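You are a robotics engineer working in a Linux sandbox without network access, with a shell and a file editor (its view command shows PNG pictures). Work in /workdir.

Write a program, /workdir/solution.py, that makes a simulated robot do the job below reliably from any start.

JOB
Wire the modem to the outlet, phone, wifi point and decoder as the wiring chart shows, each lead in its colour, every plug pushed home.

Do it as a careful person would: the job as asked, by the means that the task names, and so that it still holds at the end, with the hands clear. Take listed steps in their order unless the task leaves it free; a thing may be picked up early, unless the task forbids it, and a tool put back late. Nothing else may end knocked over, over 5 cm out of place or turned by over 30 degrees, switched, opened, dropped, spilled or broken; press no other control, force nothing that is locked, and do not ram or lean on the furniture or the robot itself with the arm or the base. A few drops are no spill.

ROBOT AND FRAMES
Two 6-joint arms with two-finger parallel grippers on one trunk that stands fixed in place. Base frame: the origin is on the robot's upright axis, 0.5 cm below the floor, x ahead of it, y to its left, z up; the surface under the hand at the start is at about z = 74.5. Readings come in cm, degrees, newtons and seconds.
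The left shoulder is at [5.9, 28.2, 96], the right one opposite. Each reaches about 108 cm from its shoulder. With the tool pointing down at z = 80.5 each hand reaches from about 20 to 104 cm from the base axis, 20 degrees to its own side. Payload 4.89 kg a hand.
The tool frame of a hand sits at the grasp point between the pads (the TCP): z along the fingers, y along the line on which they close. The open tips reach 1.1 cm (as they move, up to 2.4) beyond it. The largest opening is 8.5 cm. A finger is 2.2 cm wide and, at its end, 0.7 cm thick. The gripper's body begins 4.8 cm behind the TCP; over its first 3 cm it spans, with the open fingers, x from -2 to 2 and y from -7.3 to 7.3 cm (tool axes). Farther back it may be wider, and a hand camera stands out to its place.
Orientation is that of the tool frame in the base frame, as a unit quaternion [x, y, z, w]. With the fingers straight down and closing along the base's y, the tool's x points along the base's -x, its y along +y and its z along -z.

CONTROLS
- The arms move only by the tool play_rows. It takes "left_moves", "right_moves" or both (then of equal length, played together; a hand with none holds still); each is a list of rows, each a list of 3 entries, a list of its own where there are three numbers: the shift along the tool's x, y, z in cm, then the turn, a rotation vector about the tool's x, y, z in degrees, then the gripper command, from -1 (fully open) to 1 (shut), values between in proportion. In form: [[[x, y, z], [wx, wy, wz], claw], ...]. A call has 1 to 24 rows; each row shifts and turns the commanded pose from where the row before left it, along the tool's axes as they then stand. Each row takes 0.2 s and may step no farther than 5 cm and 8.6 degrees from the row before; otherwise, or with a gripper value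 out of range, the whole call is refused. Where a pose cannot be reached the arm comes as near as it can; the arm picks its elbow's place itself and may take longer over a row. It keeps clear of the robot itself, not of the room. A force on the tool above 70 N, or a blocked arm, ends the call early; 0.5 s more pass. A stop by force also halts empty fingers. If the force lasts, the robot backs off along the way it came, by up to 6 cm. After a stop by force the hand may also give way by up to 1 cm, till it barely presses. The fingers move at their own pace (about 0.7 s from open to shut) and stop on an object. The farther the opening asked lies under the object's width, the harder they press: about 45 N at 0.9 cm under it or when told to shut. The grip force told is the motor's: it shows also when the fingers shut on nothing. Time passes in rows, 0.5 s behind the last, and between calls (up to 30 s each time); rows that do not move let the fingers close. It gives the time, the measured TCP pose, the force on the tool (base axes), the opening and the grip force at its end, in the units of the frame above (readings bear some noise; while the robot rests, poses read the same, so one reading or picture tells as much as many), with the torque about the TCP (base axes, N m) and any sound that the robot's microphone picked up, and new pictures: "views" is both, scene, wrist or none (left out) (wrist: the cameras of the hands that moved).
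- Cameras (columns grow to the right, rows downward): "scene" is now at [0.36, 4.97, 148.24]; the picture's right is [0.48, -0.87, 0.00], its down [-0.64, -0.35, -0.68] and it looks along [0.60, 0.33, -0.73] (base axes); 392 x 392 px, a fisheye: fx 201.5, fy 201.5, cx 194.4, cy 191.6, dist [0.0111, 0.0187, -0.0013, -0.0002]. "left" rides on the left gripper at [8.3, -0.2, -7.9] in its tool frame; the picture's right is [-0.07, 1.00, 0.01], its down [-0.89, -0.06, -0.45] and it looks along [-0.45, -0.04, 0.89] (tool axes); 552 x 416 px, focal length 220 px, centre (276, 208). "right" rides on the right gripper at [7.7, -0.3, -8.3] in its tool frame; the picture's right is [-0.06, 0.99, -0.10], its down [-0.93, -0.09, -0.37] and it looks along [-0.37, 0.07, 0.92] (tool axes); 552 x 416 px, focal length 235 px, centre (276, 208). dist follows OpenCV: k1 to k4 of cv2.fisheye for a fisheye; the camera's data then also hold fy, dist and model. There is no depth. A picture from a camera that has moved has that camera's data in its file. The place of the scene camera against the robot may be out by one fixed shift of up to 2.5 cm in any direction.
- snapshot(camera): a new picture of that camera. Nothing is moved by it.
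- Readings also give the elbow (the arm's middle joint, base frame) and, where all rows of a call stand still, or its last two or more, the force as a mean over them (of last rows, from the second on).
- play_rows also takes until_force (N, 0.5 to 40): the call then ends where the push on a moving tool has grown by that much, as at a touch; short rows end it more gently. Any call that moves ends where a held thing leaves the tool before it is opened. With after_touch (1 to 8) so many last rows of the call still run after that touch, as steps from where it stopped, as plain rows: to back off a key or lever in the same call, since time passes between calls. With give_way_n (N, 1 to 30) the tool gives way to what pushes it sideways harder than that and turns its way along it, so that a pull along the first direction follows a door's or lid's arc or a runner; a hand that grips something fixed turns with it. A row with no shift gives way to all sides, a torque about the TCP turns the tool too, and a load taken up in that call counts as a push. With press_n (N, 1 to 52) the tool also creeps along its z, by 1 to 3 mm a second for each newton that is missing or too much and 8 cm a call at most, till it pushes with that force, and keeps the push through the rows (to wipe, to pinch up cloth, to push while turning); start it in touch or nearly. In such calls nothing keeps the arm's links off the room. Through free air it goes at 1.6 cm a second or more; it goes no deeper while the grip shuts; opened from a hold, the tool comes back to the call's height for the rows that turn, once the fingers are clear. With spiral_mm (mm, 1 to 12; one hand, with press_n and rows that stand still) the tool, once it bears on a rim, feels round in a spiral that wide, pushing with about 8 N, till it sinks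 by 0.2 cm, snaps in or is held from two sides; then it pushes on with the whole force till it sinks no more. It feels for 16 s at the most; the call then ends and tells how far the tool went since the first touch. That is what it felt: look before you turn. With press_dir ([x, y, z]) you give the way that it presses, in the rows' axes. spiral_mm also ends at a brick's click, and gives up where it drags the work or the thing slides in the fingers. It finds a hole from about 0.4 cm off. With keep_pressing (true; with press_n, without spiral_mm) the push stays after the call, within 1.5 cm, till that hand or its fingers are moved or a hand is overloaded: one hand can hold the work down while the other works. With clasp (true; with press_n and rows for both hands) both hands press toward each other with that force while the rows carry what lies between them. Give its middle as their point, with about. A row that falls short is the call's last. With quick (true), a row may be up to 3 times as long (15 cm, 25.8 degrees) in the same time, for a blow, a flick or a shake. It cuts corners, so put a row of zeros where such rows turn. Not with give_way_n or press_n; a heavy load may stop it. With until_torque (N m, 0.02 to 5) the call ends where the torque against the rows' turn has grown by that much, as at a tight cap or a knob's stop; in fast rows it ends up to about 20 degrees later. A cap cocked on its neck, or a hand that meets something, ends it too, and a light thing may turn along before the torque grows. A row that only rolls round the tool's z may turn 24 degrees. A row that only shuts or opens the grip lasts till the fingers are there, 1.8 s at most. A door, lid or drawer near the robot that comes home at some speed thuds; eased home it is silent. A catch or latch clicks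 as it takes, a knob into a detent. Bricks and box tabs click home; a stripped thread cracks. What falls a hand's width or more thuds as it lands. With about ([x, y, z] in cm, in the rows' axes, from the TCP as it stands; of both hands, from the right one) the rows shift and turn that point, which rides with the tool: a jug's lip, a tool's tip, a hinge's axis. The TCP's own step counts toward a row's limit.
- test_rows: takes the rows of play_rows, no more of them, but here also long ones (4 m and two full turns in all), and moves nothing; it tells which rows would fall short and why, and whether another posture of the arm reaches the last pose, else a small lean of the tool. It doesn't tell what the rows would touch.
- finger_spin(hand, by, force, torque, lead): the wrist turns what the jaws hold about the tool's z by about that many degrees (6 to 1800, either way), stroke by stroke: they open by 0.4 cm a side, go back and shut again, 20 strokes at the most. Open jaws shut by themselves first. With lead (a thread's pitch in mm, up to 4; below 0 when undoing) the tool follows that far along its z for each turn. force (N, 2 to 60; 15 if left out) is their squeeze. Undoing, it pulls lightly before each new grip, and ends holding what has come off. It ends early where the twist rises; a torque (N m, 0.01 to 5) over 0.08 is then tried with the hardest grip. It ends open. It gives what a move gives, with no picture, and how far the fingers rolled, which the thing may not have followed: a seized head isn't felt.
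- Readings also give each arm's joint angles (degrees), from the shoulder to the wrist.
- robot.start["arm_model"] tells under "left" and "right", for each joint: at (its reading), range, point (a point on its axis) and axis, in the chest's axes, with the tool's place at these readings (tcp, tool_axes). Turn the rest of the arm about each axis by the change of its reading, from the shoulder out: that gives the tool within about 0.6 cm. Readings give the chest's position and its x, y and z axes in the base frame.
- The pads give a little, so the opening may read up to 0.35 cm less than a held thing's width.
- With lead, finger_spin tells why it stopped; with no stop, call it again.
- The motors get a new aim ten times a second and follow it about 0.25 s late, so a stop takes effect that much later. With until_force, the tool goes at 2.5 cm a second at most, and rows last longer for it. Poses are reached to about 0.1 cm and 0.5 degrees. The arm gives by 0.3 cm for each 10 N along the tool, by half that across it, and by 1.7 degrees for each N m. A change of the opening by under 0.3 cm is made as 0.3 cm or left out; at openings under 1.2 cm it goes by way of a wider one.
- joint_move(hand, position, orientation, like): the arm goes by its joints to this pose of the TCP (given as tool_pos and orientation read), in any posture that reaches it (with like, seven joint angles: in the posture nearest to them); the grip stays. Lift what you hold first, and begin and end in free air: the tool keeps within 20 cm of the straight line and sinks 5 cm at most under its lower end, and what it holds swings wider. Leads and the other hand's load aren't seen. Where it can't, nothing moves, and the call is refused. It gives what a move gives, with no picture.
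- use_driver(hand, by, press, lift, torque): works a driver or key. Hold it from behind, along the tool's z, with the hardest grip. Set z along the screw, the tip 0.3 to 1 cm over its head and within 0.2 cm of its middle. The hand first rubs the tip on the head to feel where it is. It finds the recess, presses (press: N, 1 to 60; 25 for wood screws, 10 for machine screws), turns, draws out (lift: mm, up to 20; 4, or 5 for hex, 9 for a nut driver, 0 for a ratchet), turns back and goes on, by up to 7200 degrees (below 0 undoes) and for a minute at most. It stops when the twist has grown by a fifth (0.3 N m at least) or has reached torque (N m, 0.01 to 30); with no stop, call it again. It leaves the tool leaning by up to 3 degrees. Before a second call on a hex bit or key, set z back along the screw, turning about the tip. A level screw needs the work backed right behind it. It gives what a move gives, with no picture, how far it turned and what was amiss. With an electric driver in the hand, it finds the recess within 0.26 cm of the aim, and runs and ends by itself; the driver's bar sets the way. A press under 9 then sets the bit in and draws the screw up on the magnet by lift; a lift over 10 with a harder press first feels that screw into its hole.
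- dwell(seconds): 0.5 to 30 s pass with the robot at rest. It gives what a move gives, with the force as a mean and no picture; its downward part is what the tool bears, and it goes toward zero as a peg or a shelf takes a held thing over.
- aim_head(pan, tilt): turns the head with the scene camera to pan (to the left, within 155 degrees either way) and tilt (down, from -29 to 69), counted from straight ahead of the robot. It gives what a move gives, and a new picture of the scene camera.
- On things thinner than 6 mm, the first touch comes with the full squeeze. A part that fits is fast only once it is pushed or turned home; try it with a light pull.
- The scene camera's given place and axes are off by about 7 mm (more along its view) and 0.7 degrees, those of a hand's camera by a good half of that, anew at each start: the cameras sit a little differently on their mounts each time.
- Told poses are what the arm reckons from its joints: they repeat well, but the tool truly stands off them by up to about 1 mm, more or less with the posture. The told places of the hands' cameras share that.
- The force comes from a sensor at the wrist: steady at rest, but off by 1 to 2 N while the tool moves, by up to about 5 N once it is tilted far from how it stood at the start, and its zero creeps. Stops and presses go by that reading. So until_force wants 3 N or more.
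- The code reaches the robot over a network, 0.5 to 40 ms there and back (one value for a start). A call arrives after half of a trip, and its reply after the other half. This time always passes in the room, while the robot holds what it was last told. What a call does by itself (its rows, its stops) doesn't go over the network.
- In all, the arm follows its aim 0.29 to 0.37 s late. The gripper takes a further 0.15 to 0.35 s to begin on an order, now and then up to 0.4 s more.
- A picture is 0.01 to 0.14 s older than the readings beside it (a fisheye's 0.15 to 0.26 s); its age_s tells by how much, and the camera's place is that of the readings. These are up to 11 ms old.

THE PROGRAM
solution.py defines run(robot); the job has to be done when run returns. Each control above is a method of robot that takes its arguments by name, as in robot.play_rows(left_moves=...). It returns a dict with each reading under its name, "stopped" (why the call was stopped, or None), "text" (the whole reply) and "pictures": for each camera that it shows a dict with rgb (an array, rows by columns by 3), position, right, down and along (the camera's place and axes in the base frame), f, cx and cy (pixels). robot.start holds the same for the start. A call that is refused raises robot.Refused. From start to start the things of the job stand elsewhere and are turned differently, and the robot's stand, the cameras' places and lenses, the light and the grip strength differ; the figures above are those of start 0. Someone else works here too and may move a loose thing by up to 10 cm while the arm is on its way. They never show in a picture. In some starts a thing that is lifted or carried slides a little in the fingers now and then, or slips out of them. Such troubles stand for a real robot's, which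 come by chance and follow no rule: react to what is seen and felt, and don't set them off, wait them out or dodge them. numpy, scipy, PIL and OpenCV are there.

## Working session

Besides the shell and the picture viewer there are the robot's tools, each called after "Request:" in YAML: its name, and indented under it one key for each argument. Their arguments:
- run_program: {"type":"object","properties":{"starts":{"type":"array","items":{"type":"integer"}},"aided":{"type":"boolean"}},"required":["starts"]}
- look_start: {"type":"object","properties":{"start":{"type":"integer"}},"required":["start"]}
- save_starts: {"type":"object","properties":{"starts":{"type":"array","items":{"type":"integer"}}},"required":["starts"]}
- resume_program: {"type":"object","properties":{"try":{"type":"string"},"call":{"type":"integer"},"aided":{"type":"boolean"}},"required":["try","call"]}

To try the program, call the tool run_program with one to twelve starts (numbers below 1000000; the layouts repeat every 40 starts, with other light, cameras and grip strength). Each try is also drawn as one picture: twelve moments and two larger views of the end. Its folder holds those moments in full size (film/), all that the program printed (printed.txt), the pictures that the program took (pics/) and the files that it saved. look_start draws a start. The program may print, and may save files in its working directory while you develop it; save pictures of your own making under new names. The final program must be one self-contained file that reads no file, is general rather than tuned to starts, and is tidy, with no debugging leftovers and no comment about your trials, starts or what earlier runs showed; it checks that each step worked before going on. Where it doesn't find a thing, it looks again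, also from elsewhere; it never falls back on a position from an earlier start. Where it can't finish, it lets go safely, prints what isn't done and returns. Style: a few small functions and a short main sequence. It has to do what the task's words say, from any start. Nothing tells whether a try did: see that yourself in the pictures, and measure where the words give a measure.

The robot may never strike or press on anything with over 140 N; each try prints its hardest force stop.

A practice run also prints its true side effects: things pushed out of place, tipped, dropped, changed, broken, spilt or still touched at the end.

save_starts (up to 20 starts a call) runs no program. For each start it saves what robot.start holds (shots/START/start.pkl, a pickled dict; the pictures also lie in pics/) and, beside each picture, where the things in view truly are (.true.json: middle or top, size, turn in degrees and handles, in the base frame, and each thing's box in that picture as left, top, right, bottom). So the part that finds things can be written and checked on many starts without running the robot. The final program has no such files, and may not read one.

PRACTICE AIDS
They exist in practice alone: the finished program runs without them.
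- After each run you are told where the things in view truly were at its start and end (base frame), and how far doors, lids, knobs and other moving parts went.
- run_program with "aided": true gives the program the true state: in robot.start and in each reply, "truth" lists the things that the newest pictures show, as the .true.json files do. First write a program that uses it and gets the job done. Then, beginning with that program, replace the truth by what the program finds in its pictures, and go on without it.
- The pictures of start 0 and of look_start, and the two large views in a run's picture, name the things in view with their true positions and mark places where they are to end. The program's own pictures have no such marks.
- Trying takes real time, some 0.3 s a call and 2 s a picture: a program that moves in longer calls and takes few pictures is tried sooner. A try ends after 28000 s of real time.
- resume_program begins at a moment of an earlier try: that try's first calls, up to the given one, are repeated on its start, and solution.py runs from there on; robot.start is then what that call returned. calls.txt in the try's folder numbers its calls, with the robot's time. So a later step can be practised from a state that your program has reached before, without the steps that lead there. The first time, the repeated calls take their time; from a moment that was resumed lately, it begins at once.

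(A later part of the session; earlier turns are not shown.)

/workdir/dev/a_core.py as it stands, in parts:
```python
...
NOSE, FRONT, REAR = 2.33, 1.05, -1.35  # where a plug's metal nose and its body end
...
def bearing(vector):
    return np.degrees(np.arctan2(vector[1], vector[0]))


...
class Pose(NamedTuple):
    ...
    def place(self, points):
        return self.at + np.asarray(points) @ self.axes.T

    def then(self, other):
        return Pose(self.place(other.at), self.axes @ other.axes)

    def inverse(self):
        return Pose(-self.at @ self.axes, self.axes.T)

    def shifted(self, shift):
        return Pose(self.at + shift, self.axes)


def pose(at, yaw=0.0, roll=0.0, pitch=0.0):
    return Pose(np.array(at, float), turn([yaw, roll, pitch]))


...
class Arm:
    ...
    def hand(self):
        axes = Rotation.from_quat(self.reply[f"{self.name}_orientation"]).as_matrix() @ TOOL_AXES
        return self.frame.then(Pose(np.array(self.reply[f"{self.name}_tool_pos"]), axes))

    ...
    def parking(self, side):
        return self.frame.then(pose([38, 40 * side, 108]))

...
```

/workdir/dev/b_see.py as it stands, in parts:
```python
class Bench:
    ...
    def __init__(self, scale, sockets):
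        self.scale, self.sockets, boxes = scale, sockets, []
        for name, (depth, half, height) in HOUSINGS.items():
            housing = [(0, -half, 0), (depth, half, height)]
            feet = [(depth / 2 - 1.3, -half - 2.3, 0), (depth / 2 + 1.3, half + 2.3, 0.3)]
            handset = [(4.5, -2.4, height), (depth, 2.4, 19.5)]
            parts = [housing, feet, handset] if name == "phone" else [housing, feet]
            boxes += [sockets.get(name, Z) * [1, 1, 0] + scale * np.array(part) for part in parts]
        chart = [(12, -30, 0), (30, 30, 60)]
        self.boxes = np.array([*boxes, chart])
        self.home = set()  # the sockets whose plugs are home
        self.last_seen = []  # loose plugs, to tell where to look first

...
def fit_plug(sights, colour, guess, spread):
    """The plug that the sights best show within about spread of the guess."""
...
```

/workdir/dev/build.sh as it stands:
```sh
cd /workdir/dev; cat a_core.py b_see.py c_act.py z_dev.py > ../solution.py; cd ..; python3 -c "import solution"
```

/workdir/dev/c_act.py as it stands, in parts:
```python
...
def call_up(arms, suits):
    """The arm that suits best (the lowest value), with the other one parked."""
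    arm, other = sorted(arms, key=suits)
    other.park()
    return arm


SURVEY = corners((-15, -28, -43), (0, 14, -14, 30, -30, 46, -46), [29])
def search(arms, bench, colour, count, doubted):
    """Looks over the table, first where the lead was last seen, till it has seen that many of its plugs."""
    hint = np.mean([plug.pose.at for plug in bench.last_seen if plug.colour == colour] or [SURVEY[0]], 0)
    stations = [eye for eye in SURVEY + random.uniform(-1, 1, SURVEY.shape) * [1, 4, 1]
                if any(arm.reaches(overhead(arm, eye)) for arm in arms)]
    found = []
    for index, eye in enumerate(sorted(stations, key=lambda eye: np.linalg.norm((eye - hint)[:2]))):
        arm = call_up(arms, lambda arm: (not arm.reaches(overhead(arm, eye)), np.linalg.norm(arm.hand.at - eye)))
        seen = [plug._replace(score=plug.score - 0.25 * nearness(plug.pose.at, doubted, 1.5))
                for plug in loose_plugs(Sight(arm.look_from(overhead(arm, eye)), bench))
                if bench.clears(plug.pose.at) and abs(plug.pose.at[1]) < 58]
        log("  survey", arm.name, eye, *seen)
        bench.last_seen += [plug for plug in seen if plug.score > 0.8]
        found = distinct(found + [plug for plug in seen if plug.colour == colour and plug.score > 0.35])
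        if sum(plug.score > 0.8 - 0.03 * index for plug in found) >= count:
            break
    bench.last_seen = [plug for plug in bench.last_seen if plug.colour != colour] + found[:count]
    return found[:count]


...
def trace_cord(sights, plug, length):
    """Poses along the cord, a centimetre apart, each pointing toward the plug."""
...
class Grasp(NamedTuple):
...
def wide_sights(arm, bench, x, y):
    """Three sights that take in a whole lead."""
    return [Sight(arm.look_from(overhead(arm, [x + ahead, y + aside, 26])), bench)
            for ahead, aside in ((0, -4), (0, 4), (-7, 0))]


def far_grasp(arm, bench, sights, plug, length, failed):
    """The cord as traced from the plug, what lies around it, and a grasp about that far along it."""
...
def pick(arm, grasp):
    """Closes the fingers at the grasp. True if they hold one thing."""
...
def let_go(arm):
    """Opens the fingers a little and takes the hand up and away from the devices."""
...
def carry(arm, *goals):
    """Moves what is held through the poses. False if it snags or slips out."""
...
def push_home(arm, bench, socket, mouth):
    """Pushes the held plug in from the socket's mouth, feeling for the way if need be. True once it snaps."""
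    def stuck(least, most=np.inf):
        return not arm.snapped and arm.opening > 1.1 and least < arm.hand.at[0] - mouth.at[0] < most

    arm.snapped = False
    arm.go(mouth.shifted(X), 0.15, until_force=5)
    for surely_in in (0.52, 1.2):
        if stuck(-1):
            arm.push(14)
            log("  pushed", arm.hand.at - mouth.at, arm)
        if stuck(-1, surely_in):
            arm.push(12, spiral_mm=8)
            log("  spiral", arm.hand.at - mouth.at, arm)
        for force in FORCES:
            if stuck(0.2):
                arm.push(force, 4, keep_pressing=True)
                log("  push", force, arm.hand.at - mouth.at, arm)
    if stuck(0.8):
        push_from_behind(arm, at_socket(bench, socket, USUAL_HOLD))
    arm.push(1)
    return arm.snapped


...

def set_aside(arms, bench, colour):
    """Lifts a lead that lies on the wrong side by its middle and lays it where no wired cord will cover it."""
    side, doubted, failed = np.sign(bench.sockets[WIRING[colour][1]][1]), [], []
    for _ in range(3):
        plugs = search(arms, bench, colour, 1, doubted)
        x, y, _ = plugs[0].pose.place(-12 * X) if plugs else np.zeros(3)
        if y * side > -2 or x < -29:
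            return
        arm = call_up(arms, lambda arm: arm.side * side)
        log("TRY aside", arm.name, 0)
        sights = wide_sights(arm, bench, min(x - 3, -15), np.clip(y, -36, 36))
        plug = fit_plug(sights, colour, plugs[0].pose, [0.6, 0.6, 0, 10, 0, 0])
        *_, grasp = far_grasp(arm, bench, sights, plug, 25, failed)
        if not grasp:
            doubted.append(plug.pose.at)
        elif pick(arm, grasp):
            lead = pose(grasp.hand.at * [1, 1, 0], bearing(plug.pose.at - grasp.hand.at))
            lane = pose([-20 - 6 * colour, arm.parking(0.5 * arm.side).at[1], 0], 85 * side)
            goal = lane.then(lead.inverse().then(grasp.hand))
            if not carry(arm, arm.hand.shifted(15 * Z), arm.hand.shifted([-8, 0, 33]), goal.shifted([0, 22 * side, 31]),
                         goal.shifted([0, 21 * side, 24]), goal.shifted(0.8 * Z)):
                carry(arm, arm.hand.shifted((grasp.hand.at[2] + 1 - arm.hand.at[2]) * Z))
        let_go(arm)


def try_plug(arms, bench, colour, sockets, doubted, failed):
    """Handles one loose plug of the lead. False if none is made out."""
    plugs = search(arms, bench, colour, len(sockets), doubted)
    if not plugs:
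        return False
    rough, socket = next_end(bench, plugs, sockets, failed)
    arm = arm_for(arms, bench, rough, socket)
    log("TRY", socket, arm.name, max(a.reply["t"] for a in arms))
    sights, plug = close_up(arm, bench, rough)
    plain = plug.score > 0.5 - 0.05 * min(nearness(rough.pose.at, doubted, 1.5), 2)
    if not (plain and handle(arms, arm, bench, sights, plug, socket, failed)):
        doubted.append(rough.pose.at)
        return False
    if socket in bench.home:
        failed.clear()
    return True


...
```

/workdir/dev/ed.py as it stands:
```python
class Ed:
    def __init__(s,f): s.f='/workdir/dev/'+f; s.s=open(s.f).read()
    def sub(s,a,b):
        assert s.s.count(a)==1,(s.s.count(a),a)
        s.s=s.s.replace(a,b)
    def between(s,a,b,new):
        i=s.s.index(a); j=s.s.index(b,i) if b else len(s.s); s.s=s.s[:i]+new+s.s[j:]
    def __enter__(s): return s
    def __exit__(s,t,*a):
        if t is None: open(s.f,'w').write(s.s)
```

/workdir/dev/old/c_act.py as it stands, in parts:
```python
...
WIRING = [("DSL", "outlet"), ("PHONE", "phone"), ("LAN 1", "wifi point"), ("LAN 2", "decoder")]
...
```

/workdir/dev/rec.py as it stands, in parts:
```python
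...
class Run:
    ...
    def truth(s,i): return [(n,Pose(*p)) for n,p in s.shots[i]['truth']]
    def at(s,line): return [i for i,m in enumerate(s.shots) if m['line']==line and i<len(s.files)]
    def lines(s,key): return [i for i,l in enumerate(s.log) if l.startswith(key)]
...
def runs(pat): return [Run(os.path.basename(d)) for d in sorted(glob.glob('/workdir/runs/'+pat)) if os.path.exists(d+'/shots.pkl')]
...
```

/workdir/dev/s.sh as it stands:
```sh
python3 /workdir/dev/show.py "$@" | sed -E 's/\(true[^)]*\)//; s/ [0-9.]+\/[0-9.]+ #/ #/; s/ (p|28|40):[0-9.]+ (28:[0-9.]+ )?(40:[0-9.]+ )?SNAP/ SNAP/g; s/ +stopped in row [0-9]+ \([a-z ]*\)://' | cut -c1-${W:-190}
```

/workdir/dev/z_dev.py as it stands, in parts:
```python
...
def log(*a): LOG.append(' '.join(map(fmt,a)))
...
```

View /workdir/v/a.png

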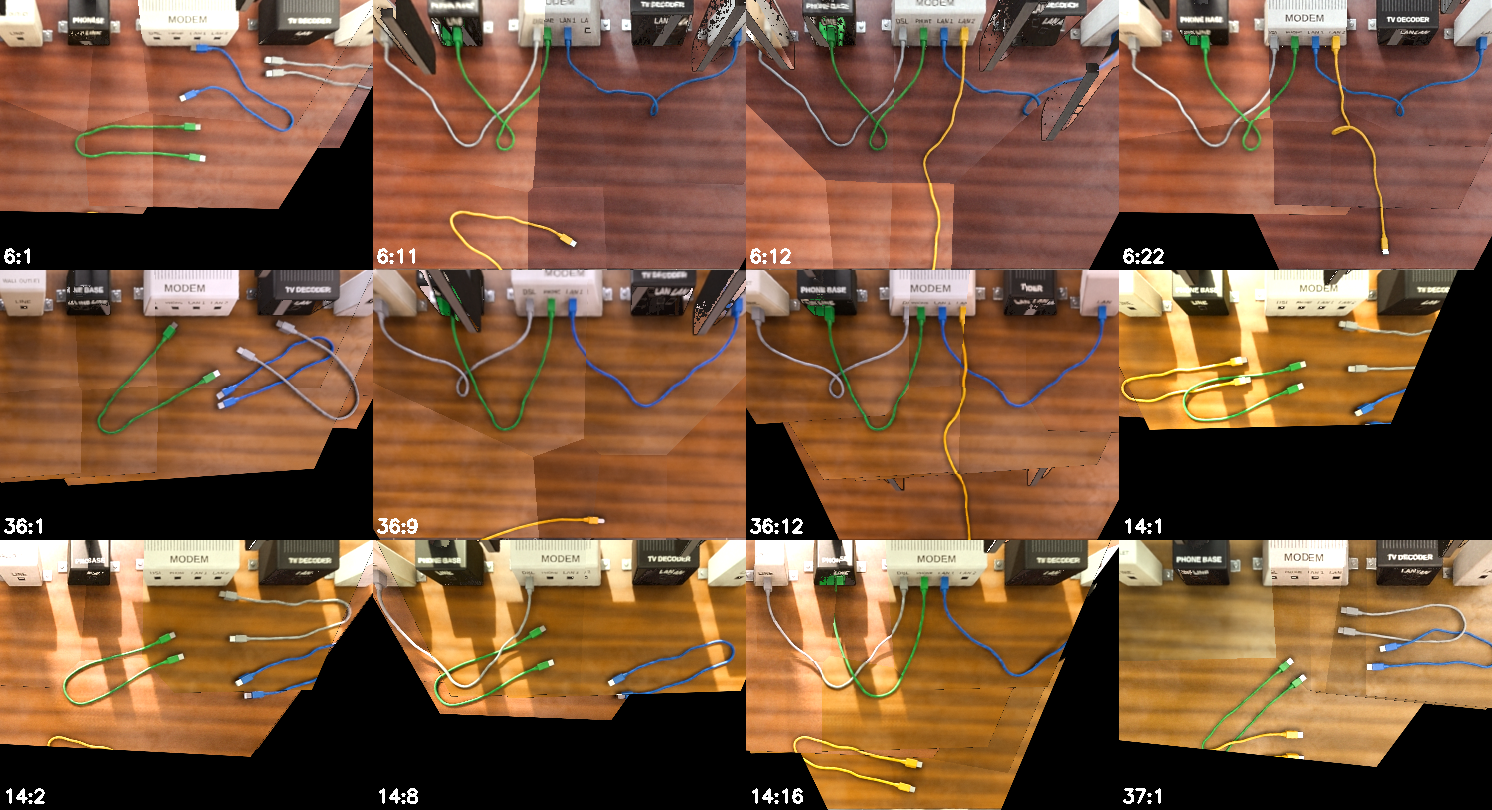

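View /workdir/v/b.png

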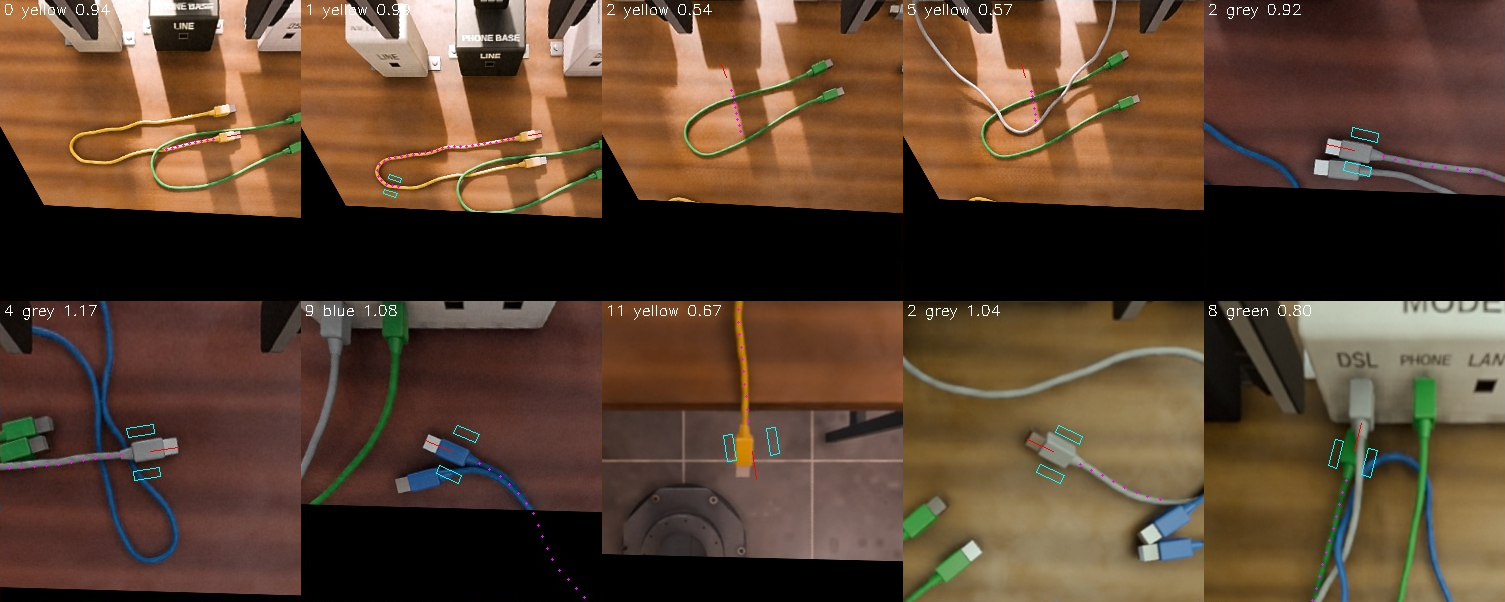

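```bash
cd /workdir/dev; cat > t33.py <<'E'
"""where yellow lands"""
from rec import *
for r in runs(sys.argv[1]):
    if not r.bench: continue
    T=r.lines('TRY'); A=[l for l in T if 'aside' in r.log[l]]; Yl=[l for l in T if re.match('TRY (LAN 2|decoder)',r.log[l])]
    if not A or not Yl: continue
    def seen(rng):
        best=[]
        for i in rng:
            P=[p for n,p in r.truth(i) if n=='yellow']
            for p in P:
                if all(np.linalg.norm(p.at-q.at)>1 for q in best) and len(best)<2: best.append(p)
        return ' '.join(f'{p.at[0]:.0f},{p.at[1]:.0f}' for p in sorted(best,key=lambda p:-p.at[0]))
    n=lambda l:max(i for i,m in enumerate(r.shots) if m['line']<=l)
    g=[r.log[l].split()[3] for l in range(A[0],len(r.log)) if r.log[l].startswith('  grasp')][0]
    print(r.name[1:3],r.name[9:],'|',seen(range(n(A[0]+1),0,-1)),'|',re.sub(r'\.\d+','',g),'|',seen(range(n(Yl[0]+1),n(Yl[0]+1)-5,-1)))
E
python3 t33.py '01[679]_*'
```

```text
16 11 | -2,23 -7,23 | -4,45,2/-108,0,5 | -37,-1 -39,0
16 12 | -9,20 -19,12 | -24,35,2/-43,0,5 | -32,-15 -38,-15
16 13 | -10,-8 -15,-4 | -2,15,2/20,0,5 | -40,-6 -44,-5
16 15 | -10,4 -15,2 | -23,25,2/54,0,5 | -31,11 -33,12
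16 16 | -14,-4 -17,-4 | -7,18,2/92,0,5 | -33,-15 -38,-18
16 17 | -12,6 -17,6 | -18,30,2/-125,0,5 | -37,-13 -42,-14
16 18 | -13,4 -19,9 | -4,18,2/66,0,30 | -33,-7 -36,-8
16 19 | -1,11 -13,4 | -20,27,2/-97,0,5 | -37,11 -39,9
16 20 | -8,6 -14,4 | -19,28,2/-111,0,5 | -37,3 -41,2
16 23 | -4,4 -8,1 | -15,23,2/128,0,5 | -36,-22 -37,-22
16 26 | -12,10 -17,14 | -4,25,2/59,0,30 | -30,2 -35,2
16 7 | -12,4 -17,7 | -7,29,2/12,0,5 | -42,8 -46,9
17 15 | -10,4 -15,2 | -24,24,2/-91,0,5 | -36,5 -41,4
17 16 | -14,-4 -17,-4 | -7,18,2/-100,0,5 | -36,-16 -39,-17
17 22 | -2,2 -5,-0 | -16,20,2/-76,0,5 | -38,-7 -40,-6
17 23 | -4,4 -8,1 | -15,23,2/128,0,5 | -33,-21 -38,-22
17 24 | -12,-4 -14,-3 | -10,19,2/99,0,5 | -32,8 -35,5
17 25 | -4,19 -10,15 | -5,-17,2/38,0,15 | -4,19 -10,15
17 28 | -10,11 -17,15 | -6,33,2/-126,0,5 | -36,7 -38,8
17 29 | -5,15 -9,10 | -21,31,2/-32,0,5 | -33,-1 -39,-1
17 30 | -6,15 -10,14 | -10,37,2/-104,0,5 | -38,5 -40,5
17 31 | -7,18 -12,20 | -11,42,2/-126,0,5 | -37,6 -44,7
17 32 | -12,-3 -16,-3 | -12,20,2/-81,0,5 | -35,-11 -42,-12
17 33 | -5,10 -10,10 | -6,29,2/-84,0,5 | -31,7 -34,3
19 14 | -10,15 -14,14 | -18,37,2/73,0,5 | 
19 25 | -4,19 -10,15 | -19,36,2/-87,0,5 | -38,1 -41,1
19 27 | -8,4 -11,4 | -9,29,2/-140,0,5 | -34,4 -41,3
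19 29 | -5,15 -9,10 | -23,27,2/-56,-0,5 | -34,-1 -38,-2
19 35 | -3,8 -7,6 | -17,26,2/-75,-0,5 | -36,3 -40,3
19 36 | -12,11 -22,15 | -7,32,2/19,0,5 | -45,-8 -48,14
19 37 | -2,10 -8,8 | -6,33,2/-52,-0,5 | -33,3 -38,3
19 38 | -3,18 -9,12 | -19,33,2/-74,0,5 | -37,6 -40,6
19 39 | -10,3 -13,5 | -7,27,2/36,0,5 | -42,2 -47,5
19 6 | -11,15 -19,14 | -19,38,2/53,0,5 | -43,-2 -53,8
19 8 | -6,17 -8,17 | -13,38,2/116,0,5 | -35,3 -40,2
```

```bash
cd /workdir/dev; python3 - <<'E'
from ed import Ed
with Ed('b_see.py') as e:
    e.sub("self.last_seen = []  # loose plugs, to tell where to look first","self.last_seen = {}  # for each lead, where to look first")
with Ed('c_act.py') as e:
    e.sub("    hint = np.mean([plug.pose.at for plug in bench.last_seen if plug.colour == colour] or [SURVEY[0]], 0)\n","    hint = bench.last_seen.get(colour, SURVEY[0])\n")
    e.sub("        bench.last_seen += [plug for plug in seen if plug.score > 0.8]\n","        bench.last_seen.update({plug.colour: plug.pose.at for plug in reversed(seen) if plug.score > 0.8})\n")
    e.sub("    bench.last_seen = [plug for plug in bench.last_seen if plug.colour != colour] + found[:count]\n","")
    e.sub("0.8 - 0.03 * index","0.85 - 0.02 * index")
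    e.sub("if stuck(0.2):","if stuck(0.2, 1.75):")
    e.between('def set_aside','def try_plug','''def lay_across(arm, goal, side):
    """Lifts the held lead clear of the table, and lays it down with its plugs trailing to that side."""
    start = arm.hand
    if not carry(arm, start.shifted(15 * Z), start.shifted([-8, 0, 33]), goal.shifted([0, 22 * side, 31]),
                 goal.shifted([0, 21 * side, 24]), goal.shifted(0.8 * Z)):
        carry(arm, arm.hand.shifted((start.at[2] + 1 - arm.hand.at[2]) * Z))


def set_aside(arms, bench, colour):
    """Lifts a lead that lies on the wrong side by its middle and lays it where no wired cord will cover it."""
    side, doubted, failed = np.sign(bench.sockets[WIRING[colour][1]][1]), [], []
    for _ in range(3):
        plugs = search(arms, bench, colour, 1, doubted)
        x, y, _ = plugs[0].pose.place(-12 * X) if plugs else np.zeros(3)
        if y * side > -2 or x < -26:
            return
        arm = call_up(arms, lambda arm: arm.side * side)
        log("TRY aside", arm.name, 0)
        sights = wide_sights(arm, bench, min(x - 3, -15), np.clip(y, -36, 36))
        plug = fit_plug(sights, colour, plugs[0].pose, [0.6, 0.6, 0, 10, 0, 0])
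        *_, grasp = far_grasp(arm, bench, sights, plug, 25, failed)
        if not grasp:
            doubted.append(plug.pose.at)
        elif pick(arm, grasp):
            middle = np.mean([piece.at for piece in trace_cord(sights, plug, 50)], 0)
            lead = pose(grasp.hand.at * [1, 1, 0], bearing(middle - grasp.hand.at))
            lane = pose([-17 - 6 * colour, arm.parking(0.5 * arm.side).at[1], 0], 85 * side)
            lay_across(arm, lane.then(lead.inverse().then(grasp.hand)), side)
            bench.last_seen[colour] = lane.place(20 * X)
        let_go(arm)


''')
E
sh build.sh
```

```text
(no output)
```

Request:
run_program:
  starts: [46,76,74,40,41,42,43,44,45,47,49,50]
  aided: true

```text
start 46: the program ran to its end; ended at 1147 s after 502 calls; force stops 0; side effects: none; picture: runs/020_start46/film.png
truly, at the start (base frame, cm): grey lead middle [76.1, -33.7, 73.8]; grey plug middle [75.3, -19.5, 74.2], turned 7.0 degrees; grey plug middle [78.0, -19.1, 74.2], turned -3.0 degrees; green lead middle [58.7, 12.2, 73.8]; green plug middle [55.8, -3.0, 74.2], turned 175.0 degrees; green plug middle [62.4, -1.5, 74.2], turned -179.0 degrees; blue lead middle [70.2, -14.1, 73.8]; blue plug middle [69.5, -1.0, 74.2], turned 26.0 degrees; blue plug middle [79.8, -2.9, 74.2], turned 3.0 degrees; yellow lead middle [62.4, 28.5, 73.9]; yellow plug middle [60.6, 13.6, 74.2], turned -173.0 degrees; yellow plug middle [68.7, 14.9, 74.2], turned -175.0 degrees
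truly, at the end (base frame, cm): grey lead middle [66.0, 19.7, 75.5]; grey plug middle [79.0, 6.2, 76.9], turned 92.0 degrees; grey plug middle [77.3, 35.7, 76.9], turned 93.0 degrees; green lead middle [65.0, 11.3, 75.2]; green plug middle [78.1, 21.7, 76.9], turned -86.0 degrees; blue lead middle [72.3, -19.5, 75.4]; blue plug middle [81.3, -36.2, 76.9], turned -87.0 degrees; yellow lead middle [66.1, -14.1, 75.3]; yellow plug middle [80.6, -21.2, 77.0], turned -88.0 degrees
All eight plugs are home.
truly - tries 19

start 76: the program ran to its end; ended at 833 s after 353 calls; force stops 0; side effects: none; picture: runs/020_start76/film.png
truly, at the start (base frame, cm): grey lead middle [71.7, -22.5, 74.3]; grey plug middle [75.6, -6.3, 74.4], turned -24.0 degrees; grey plug middle [82.3, -14.1, 74.5], turned -20.0 degrees; green lead middle [63.4, 15.3, 74.1]; green plug middle [69.9, 1.2, 74.4], turned -140.0 degrees; green plug middle [78.7, 11.1, 74.4], turned -112.0 degrees; blue lead middle [73.9, -15.1, 74.1]; blue plug middle [64.6, -3.3, 74.4], turned 27.0 degrees; blue plug middle [67.1, -2.8, 74.4], turned 39.0 degrees; yellow lead middle [69.7, 30.8, 74.2]; yellow plug middle [69.4, 17.9, 74.4], turned -166.0 degrees; yellow plug middle [59.0, 20.7, 74.5], turned 107.0 degrees
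truly, at the end (base frame, cm): grey lead middle [70.1, 27.3, 76.1]; grey plug middle [81.1, 13.8, 77.3], turned -85.0 degrees; grey plug middle [78.1, 42.9, 77.3], turned -84.0 degrees; green lead middle [66.9, 18.0, 75.4]; green plug middle [81.6, 9.6, 77.3], turned -84.0 degrees; blue lead middle [72.5, -12.7, 75.5]; blue plug middle [82.0, 5.5, 77.3], turned -84.0 degrees; blue plug middle [85.5, -28.7, 77.3], turned -85.0 degrees; yellow lead middle [69.3, -8.2, 75.5]; yellow plug middle [82.4, 1.4, 77.3], turned -85.0 degrees
All eight plugs are home.
truly - tries 12

start 74: the program ran to its end; ended at 813 s after 364 calls; force stops 0; side effects: none; picture: runs/020_start74/film.png
truly, at the start (base frame, cm): grey lead middle [69.9, 0.5, 73.7]; grey plug middle [66.1, 15.6, 73.9], turned 14.0 degrees; grey plug middle [73.1, 14.0, 73.9], turned 2.0 degrees; green lead middle [57.3, 30.8, 73.7]; green plug middle [53.7, 16.7, 73.9], turned 175.0 degrees; green plug middle [58.1, 16.1, 73.9], turned 173.0 degrees; blue lead middle [69.9, -15.4, 73.6]; blue plug middle [60.4, -3.8, 73.9], turned 37.0 degrees; blue plug middle [63.3, -3.0, 74.0], turned 33.0 degrees; yellow lead middle [57.0, 41.4, 74.0]; yellow plug middle [65.6, 30.7, 73.9], turned -129.0 degrees; yellow plug middle [64.1, 29.3, 74.1], turned -157.0 degrees
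truly, at the end (base frame, cm): grey lead middle [66.9, 32.4, 76.3]; grey plug middle [70.3, 54.2, 76.6], turned -77.0 degrees; grey plug middle [75.7, 25.1, 76.6], turned -77.0 degrees; green lead middle [64.8, 25.2, 76.0]; green plug middle [76.5, 21.3, 76.6], turned 101.0 degrees; green plug middle [72.9, 40.5, 76.6], turned 101.0 degrees; blue lead middle [74.4, 4.0, 76.0]; blue plug middle [83.2, -16.5, 76.6], turned 98.0 degrees; blue plug middle [77.2, 17.4, 76.6], turned -79.0 degrees; yellow lead middle [65.7, 3.3, 74.9]; yellow plug middle [77.9, 13.5, 76.6], turned -80.0 degrees
All eight plugs are home.
truly - tries 10

start 40: the program ran to its end; ended at 789 s after 341 calls; force stops 0; side effects: none; picture: runs/020_start40/film.png
truly, at the start (base frame, cm): grey lead middle [82.0, -4.8, 75.0]; grey plug middle [77.8, 9.4, 75.3], turned 22.0 degrees; grey plug middle [76.4, 7.3, 75.2], turned 46.0 degrees; green lead middle [66.6, 33.1, 74.9]; green plug middle [60.1, 19.9, 75.2], turned 162.0 degrees; green plug middle [64.3, 18.6, 75.2], turned 161.0 degrees; blue lead middle [55.5, -8.5, 74.9]; blue plug middle [60.8, 5.1, 75.2], turned -28.0 degrees; blue plug middle [64.8, 3.1, 75.2], turned -26.0 degrees; yellow lead middle [70.5, 26.3, 74.9]; yellow plug middle [63.9, 12.9, 75.2], turned 168.0 degrees; yellow plug middle [71.0, 11.6, 75.2], turned -173.0 degrees
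truly, at the end (base frame, cm): grey lead middle [71.1, 26.2, 76.7]; grey plug middle [83.5, 13.4, 78.1], turned -81.0 degrees; grey plug middle [78.3, 42.1, 78.1], turned -77.0 degrees; green lead middle [68.9, 17.7, 76.2]; blue lead middle [76.9, -13.8, 76.2]; blue plug middle [91.0, -28.7, 78.1], turned -80.0 degrees; yellow lead middle [73.2, -7.7, 76.8]; yellow plug middle [88.4, -13.9, 78.1], turned -80.0 degrees
All eight plugs are home.
truly - tries 11

start 41: the program ran to its end; ended at 892 s after 393 calls; force stops 0; side effects: none; picture: runs/020_start41/film.png
truly, at the start (base frame, cm): grey lead middle [74.9, -15.4, 73.5]; grey plug middle [74.3, 0.7, 73.8], turned -7.0 degrees; grey plug middle [83.3, -4.0, 73.8], turned -16.0 degrees; green lead middle [64.7, 23.5, 73.5]; green plug middle [67.8, 9.2, 73.8], turned -159.0 degrees; green plug middle [71.9, 10.8, 73.8], turned -159.0 degrees; blue lead middle [65.8, -3.8, 73.5]; blue plug middle [57.4, 8.2, 73.8], turned 27.0 degrees; blue plug middle [61.3, 10.2, 73.8], turned 27.0 degrees; yellow lead middle [64.6, 40.2, 73.5]; yellow plug middle [68.3, 25.3, 73.8], turned -160.0 degrees; yellow plug middle [76.3, 30.9, 73.8], turned -140.0 degrees
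truly, at the end (base frame, cm): grey lead middle [68.4, 31.2, 74.9]; grey plug middle [81.3, 18.8, 76.6], turned -80.0 degrees; grey plug middle [75.5, 47.7, 76.5], turned -78.0 degrees; green lead middle [66.7, 21.9, 74.8]; green plug middle [82.1, 14.9, 76.6], turned -79.0 degrees; blue lead middle [75.1, -8.1, 74.8]; blue plug middle [82.8, 10.9, 76.5], turned -79.0 degrees; blue plug middle [89.4, -22.9, 76.6], turned -80.0 degrees; yellow lead middle [71.3, -2.9, 74.8]; yellow plug middle [83.6, 7.0, 76.6], turned -79.0 degrees
All eight plugs are home.
truly - tries 11

start 42: the program ran to its end; ended at 829 s after 365 calls; force stops 0; side effects: none; picture: runs/020_start42/film.png
truly, at the start (base frame, cm): grey lead middle [66.9, -28.3, 74.4]; grey plug middle [62.8, -13.4, 74.8], turned 0.0 degrees; grey plug middle [73.3, -14.4, 74.8], turned 4.0 degrees; green lead middle [61.8, 25.5, 74.5]; green plug middle [60.8, 10.3, 74.8], turned -172.0 degrees; green plug middle [65.6, 11.7, 74.8], turned -180.0 degrees; blue lead middle [46.7, -14.7, 74.4]; blue plug middle [54.1, -1.8, 74.8], turned -42.0 degrees; blue plug middle [57.4, -4.8, 74.8], turned -40.0 degrees; yellow lead middle [66.9, 14.9, 74.4]; yellow plug middle [60.6, 1.3, 74.8], turned 169.0 degrees; yellow plug middle [73.0, 0.4, 74.8], turned -149.0 degrees
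truly, at the end (base frame, cm): grey lead middle [67.4, 16.2, 75.9]; grey plug middle [80.8, 29.9, 77.7], turned -93.0 degrees; grey plug middle [78.9, 0.8, 77.7], turned -94.0 degrees; green lead middle [65.5, 7.5, 75.9]; green plug middle [79.8, 15.9, 77.6], turned 86.0 degrees; blue lead middle [65.9, -24.0, 75.8]; blue plug middle [76.0, -41.9, 77.7], turned -95.0 degrees; yellow lead middle [63.6, -17.5, 75.8]; yellow plug middle [77.0, -26.9, 77.7], turned -94.0 degrees
All eight plugs are home.
truly - tries 13

start 43: the program ran to its end; ended at 885 s after 393 calls; force stops 0; side effects: none; picture: runs/020_start43/film.png
truly, at the start (base frame, cm): grey lead middle [66.8, -18.7, 74.2]; grey plug middle [63.3, -5.4, 74.5], turned 13.0 degrees; grey plug middle [66.9, -3.6, 74.5], turned 21.0 degrees; green lead middle [48.8, 22.6, 74.2]; green plug middle [54.1, 8.0, 74.5], turned -150.0 degrees; green plug middle [60.6, 14.2, 74.5], turned -143.0 degrees; blue lead middle [50.5, -14.2, 74.2]; blue plug middle [49.8, 1.0, 74.5], turned -7.0 degrees; blue plug middle [59.6, -1.9, 74.5], turned -28.0 degrees; yellow lead middle [63.6, 15.6, 74.6]; yellow plug middle [58.2, 2.4, 74.7], turned 173.0 degrees; yellow plug middle [63.5, 0.9, 74.5], turned -168.0 degrees
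truly, at the end (base frame, cm): grey lead middle [62.9, 17.8, 75.4]; grey plug middle [75.8, 31.4, 77.2], turned -91.0 degrees; grey plug middle [74.4, 2.0, 77.2], turned -95.0 degrees; green lead middle [66.3, 1.5, 75.5]; green plug middle [74.1, -2.1, 77.2], turned -91.0 degrees; green plug middle [75.2, 17.5, 77.2], turned -91.0 degrees; blue lead middle [69.1, -22.2, 75.1]; blue plug middle [74.0, -5.9, 77.2], turned 87.0 degrees; blue plug middle [72.0, -40.4, 77.3], turned -93.0 degrees; yellow lead middle [60.4, -16.7, 75.6]; yellow plug middle [72.9, -25.4, 77.3], turned -93.0 degrees
All eight plugs are home.
truly wifi point tries 12

start 44: the program ran to its end; ended at 784 s after 339 calls; force stops 0; side effects: none; picture: runs/020_start44/film.png
truly, at the start (base frame, cm): grey lead middle [70.6, -10.1, 75.2]; grey plug middle [62.5, 1.3, 75.5], turned 28.0 degrees; grey plug middle [69.0, 3.4, 75.5], turned 85.0 degrees; green lead middle [51.7, 37.8, 75.1]; green plug middle [50.4, 24.0, 75.5], turned -166.0 degrees; green plug middle [58.3, 23.4, 75.5], turned -158.0 degrees; blue lead middle [63.3, -1.9, 75.1]; blue plug middle [61.1, 12.5, 75.5], turned 3.0 degrees; blue plug middle [64.8, 12.3, 75.5], turned 20.0 degrees; yellow lead middle [66.2, 40.8, 75.1]; yellow plug middle [58.8, 29.1, 75.5], turned 141.0 degrees; yellow plug middle [65.7, 25.2, 75.5], turned 161.0 degrees
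truly, at the end (base frame, cm): grey lead middle [61.4, 34.1, 77.1]; grey plug middle [69.6, 50.5, 78.2], turned 96.0 degrees; grey plug middle [72.4, 21.3, 78.3], turned 94.0 degrees; green lead middle [58.3, 27.0, 76.3]; green plug middle [72.8, 17.2, 78.3], turned -85.0 degrees; green plug middle [71.0, 36.6, 78.2], turned -85.0 degrees; blue lead middle [63.6, -4.6, 76.5]; blue plug middle [73.2, 13.2, 78.3], turned -84.0 degrees; blue plug middle [76.3, -21.1, 78.2], turned -85.0 degrees; yellow lead middle [60.5, -1.1, 76.5]; yellow plug middle [73.5, 9.2, 78.2], turned -85.0 degrees
All eight plugs are home.
truly - tries 10

start 45: the program ran to its end; ended at 924 s after 384 calls; force stops 0; side effects: none; picture: runs/020_start45/film.png
truly, at the start (base frame, cm): grey lead middle [62.2, -33.3, 73.8]; grey plug middle [64.1, -19.6, 73.9], turned -18.0 degrees; grey plug middle [72.7, -22.0, 74.0], turned -68.0 degrees; green lead middle [48.8, 7.0, 73.5]; green plug middle [47.8, -6.1, 73.8], turned -157.0 degrees; green plug middle [51.1, -8.2, 73.8], turned -174.0 degrees; blue lead middle [58.7, -39.5, 73.5]; blue plug middle [56.5, -23.4, 73.8], turned 4.0 degrees; blue plug middle [69.0, -28.4, 73.9], turned -29.0 degrees; yellow lead middle [67.3, -2.1, 73.7]; yellow plug middle [61.9, -16.9, 73.9], turned 151.0 degrees; yellow plug middle [60.9, -11.2, 73.8], turned 120.0 degrees
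truly, at the end (base frame, cm): grey lead middle [65.5, 1.9, 74.9]; grey plug middle [80.0, 15.5, 76.6], turned -98.0 degrees; green lead middle [66.6, -14.3, 75.4]; green plug middle [75.0, -17.6, 76.6], turned -98.0 degrees; green plug middle [77.9, 1.6, 76.6], turned -97.0 degrees; blue lead middle [63.8, -33.4, 75.1]; blue plug middle [69.0, -55.6, 76.6], turned 80.0 degrees; blue plug middle [74.4, -21.6, 76.6], turned 80.0 degrees; yellow lead middle [59.2, -32.4, 75.4]; yellow plug middle [73.7, -25.6, 76.6], turned -98.0 degrees; yellow plug middle [71.4, -40.8, 76.6], turned -100.0 degrees
All eight plugs are home.
truly - tries 14

start 47: the program ran to its end; ended at 796 s after 348 calls; force stops 0; side effects: none; picture: runs/020_start47/film.png
truly, at the start (base frame, cm): grey lead middle [62.3, -46.0, 74.3]; grey plug middle [60.4, -32.3, 74.6], turned 25.0 degrees; grey plug middle [66.5, -31.6, 74.6], turned -6.0 degrees; green lead middle [62.3, 1.6, 74.3]; green plug middle [52.6, -9.1, 74.6], turned 153.0 degrees; green plug middle [57.3, -12.4, 74.6], turned 145.0 degrees; blue lead middle [52.5, -33.7, 74.3]; blue plug middle [56.5, -19.3, 74.6], turned -11.0 degrees; blue plug middle [63.7, -23.9, 74.6], turned -39.0 degrees; yellow lead middle [73.7, -3.1, 74.3]; yellow plug middle [64.3, -13.1, 74.6], turned 146.0 degrees; yellow plug middle [67.9, -17.6, 74.6], turned 150.0 degrees
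truly, at the end (base frame, cm): grey lead middle [71.3, 0.0, 75.5]; grey plug middle [86.6, 10.7, 77.4], turned -103.0 degrees; grey plug middle [79.4, -17.8, 77.4], turned -105.0 degrees; green lead middle [67.5, -9.1, 75.6]; green plug middle [78.4, -21.7, 77.4], turned -105.0 degrees; blue lead middle [65.1, -40.2, 75.4]; blue plug middle [68.7, -58.9, 77.4], turned -107.0 degrees; blue plug middle [77.4, -25.6, 77.4], turned -104.0 degrees; yellow lead middle [62.2, -34.5, 76.1]; yellow plug middle [72.5, -44.5, 77.3], turned -104.0 degrees; yellow plug middle [76.4, -29.5, 77.4], turned -105.0 degrees
All eight plugs are home.
truly - tries 11

start 49: the program ran to its end; ended at 803 s after 336 calls; force stops 0; side effects: none; picture: runs/020_start49/film.png
truly, at the start (base frame, cm): grey lead middle [69.3, -20.0, 74.2]; grey plug middle [64.5, -6.1, 74.6], turned 29.0 degrees; grey plug middle [67.6, -5.9, 74.6], turned 11.0 degrees; green lead middle [48.7, 27.8, 74.4]; green plug middle [56.5, 19.6, 74.6], turned -105.0 degrees; green plug middle [58.0, 15.5, 74.7], turned -127.0 degrees; blue lead middle [61.6, -29.1, 74.2]; blue plug middle [51.4, -19.3, 74.6], turned 27.0 degrees; blue plug middle [57.1, -14.2, 74.6], turned 28.0 degrees; yellow lead middle [71.1, 13.6, 74.2]; yellow plug middle [71.1, -0.9, 74.6], turned -171.0 degrees; yellow plug middle [72.8, -0.5, 74.6], turned -164.0 degrees
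truly, at the end (base frame, cm): grey lead middle [68.6, 18.2, 75.4]; grey plug middle [82.1, 32.2, 77.3], turned -93.0 degrees; grey plug middle [79.4, 2.8, 77.2], turned -96.0 degrees; green lead middle [68.9, 11.0, 75.8]; green plug middle [80.9, 18.3, 77.3], turned -96.0 degrees; green plug middle [79.0, -1.0, 77.3], turned -97.0 degrees; blue lead middle [65.8, -21.0, 75.5]; blue plug middle [75.1, -39.3, 77.3], turned -96.0 degrees; yellow lead middle [63.6, -14.6, 75.6]; yellow plug middle [76.7, -24.4, 77.3], turned -96.0 degrees
All eight plugs are home.
truly wifi point tries 11

start 50: the program ran to its end; ended at 772 s after 328 calls; force stops 0; side effects: none; picture: runs/020_start50/film.png
truly, at the start (base frame, cm): grey lead middle [72.0, -19.0, 74.9]; grey plug middle [68.9, -4.8, 75.3], turned -13.0 degrees; grey plug middle [78.0, -4.7, 75.3], turned -22.0 degrees; green lead middle [66.1, 24.8, 75.1]; green plug middle [59.5, 11.7, 75.3], turned 163.0 degrees; green plug middle [63.7, 10.4, 75.3], turned 163.0 degrees; blue lead middle [63.5, -28.0, 74.9]; blue plug middle [61.5, -14.1, 75.3], turned 0.0 degrees; blue plug middle [63.3, -12.9, 75.3], turned 4.0 degrees; yellow lead middle [73.2, 30.1, 75.1]; yellow plug middle [73.5, 18.5, 75.5], turned 174.0 degrees; yellow plug middle [76.1, 14.8, 75.3], turned -173.0 degrees
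truly, at the end (base frame, cm): grey lead middle [67.8, 17.4, 76.4]; grey plug middle [76.1, 35.1, 78.1], turned -75.0 degrees; grey plug middle [83.3, 6.7, 78.1], turned -76.0 degrees; green lead middle [68.5, 9.7, 76.1]; green plug middle [84.3, 2.7, 78.1], turned -76.0 degrees; blue lead middle [81.0, -20.1, 76.3]; blue plug middle [93.6, -34.7, 78.1], turned -78.0 degrees; yellow lead middle [76.4, -15.4, 76.4]; yellow plug middle [89.9, -20.2, 78.2], turned -75.0 degrees
All eight plugs are home.
truly - tries 11
```

```bash
cd /workdir/dev; python3 t33.py '020_*' | cut -d'|' -f1,4 | tr '\n' ';'; echo; cat > t34.py <<'E'
"""true seating depth of the nose tip at the last look"""
from rec import *
D=[]
for r in runs(sys.argv[1]):
    if not r.bench: continue
    for c,ends in enumerate(WIRING):
        for e in ends:
            d=[p.at-r.bench.sockets[e] for i in range(len(r.shots)-16,len(r.shots)) for n,p in r.truth(i) if n==NAMES[c]]
            d=[x[0]+NOSE*r.bench.scale for x in d if abs(x[1:]).max()<.5 and x[0]>-3]
            D.append(d[-1] if d else -9)
print(np.sort(D)[:14],np.percentile(D,[50,100]),len(D))
E
python3 t34.py '0[12][90]_*'; cd ..; W=150 sh dev/s.sh 020_start46 | grep -v "body #[0-9]* op1.4[0-9]* SNAP$"
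```

```text
20 40 | -29,-2 -39,-2;20 41 | -35,-8 -39,-8;20 42 | -38,-3 -44,-1;20 43 | -33,-1 -35,-3;20 44 | -40,-16 -44,-13;20 45 | -37,9 -41,11;20 46 | -37,-1 -40,-1;20 47 | -40,8 -45,12;20 49 | -27,-3 -34,-5;20 50 | -40,7 -48,11;20 74 | -31,-16 -34,-16;20 76 | -40,-7 -45,-7;
[-9.   -9.    1.1   1.1   1.11  1.12  1.12  1.13  1.15  1.15  1.15  1.16  1.18  1.18] [1.28 1.54] 216
0 s1 aside l cord #0 op0.43
1 s4 DSL r 1.07@-6.2,-19.4,0.9/92,-16,-2 body-slide #1 !blocked -6.3,-18.0,3.2/91,0,15 F[-1  0  2] op2.1 the force on the tool changed
2 s1 DSL r 0.74@-3.5,-19.2,0.7/84 body #2 !blocked -4.0,-20.1,3.6/83,-10,8 F[-2  1  1] op2.1 the force on the tool change
3 s1 DSL r 0.91@-3.4,-19.3,0.7/82 cord #3 op0.43 shift -15.2,-38.1,2.6/-94,0,5
4 s1 DSL r 1.02@-12.7,-27.9,0.7/80 body-slide #4 op1.4 HELD 0.6,-0.0,-2.3/0,0,-15 true -1.7,0.1,-1.6/0,0,-15 p:1.63 28:1.89 p:1.87 boo0.0 sock DSL 0.2
5 s3 outlet l 0.96@-4.1,5.8,0.7/33 body #5 op1.32 !carry stopped -5.0,5.1,12.0/33,0,15 F[ 0  0 -1] op0.0 thud the held thing left t
6 s2 outlet l 0.98@-3.5,4.8,0.7/29 body #6 op1.32 SQUARE rol0.76 reg1.4 HELD 0.6,0.0,-2.3/0,0,-15 true 0.6,-0.0,-2.3/180,0,15 SNAP
7 s4 DSL l 1.13@-25.0,-2.2,0.7/-102 cov0.39 body-slide #7 op1.43 HELD 0.7,0.0,-2.3/0,0,-15 true -1.3,0.0,-1.9/179,0,32 p:1.92 p:1.93 boo0.0 sock DSL 0
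8 s2 DSL l 0.89@-2.1,7.0,0.7/-47 body #8 op1.4 HELD 0.6,-0.0,-2.3/0,0,-15 true 0.6,-0.0,-2.3/180,0,17 SNAP
11 s2 wifi point r 1.16@-0.7,-3.0,0.7/90 cov0.16 cord #11 op0.41 shift -14.1,-6.5,2.6/86,0,5
14 s1 LAN 2 l 1.28@-37.2,-1.0,0.7/-112 body #14 !blocked -36.6,0.6,3.4/-112,0,15 F[1 1 1] op2.1 the force on the tool changed by
15 s1 LAN 2 l 1.31@-37.2,-1.0,0.7/-112 cord #15 op0.41 shift -31.0,-1.4,2.6/-81,0,5
17 s1 decoder l 1.26@-43.2,-7.7,0.7/-147 body #17 op1.4 shift -37.5,-12.5,2.7/-116,0,15
18 s1 decoder r 1.32@-38.2,-13.6,0.7/-129 body #18 op1.43 p:0.41 s:0.98 SNAP
```

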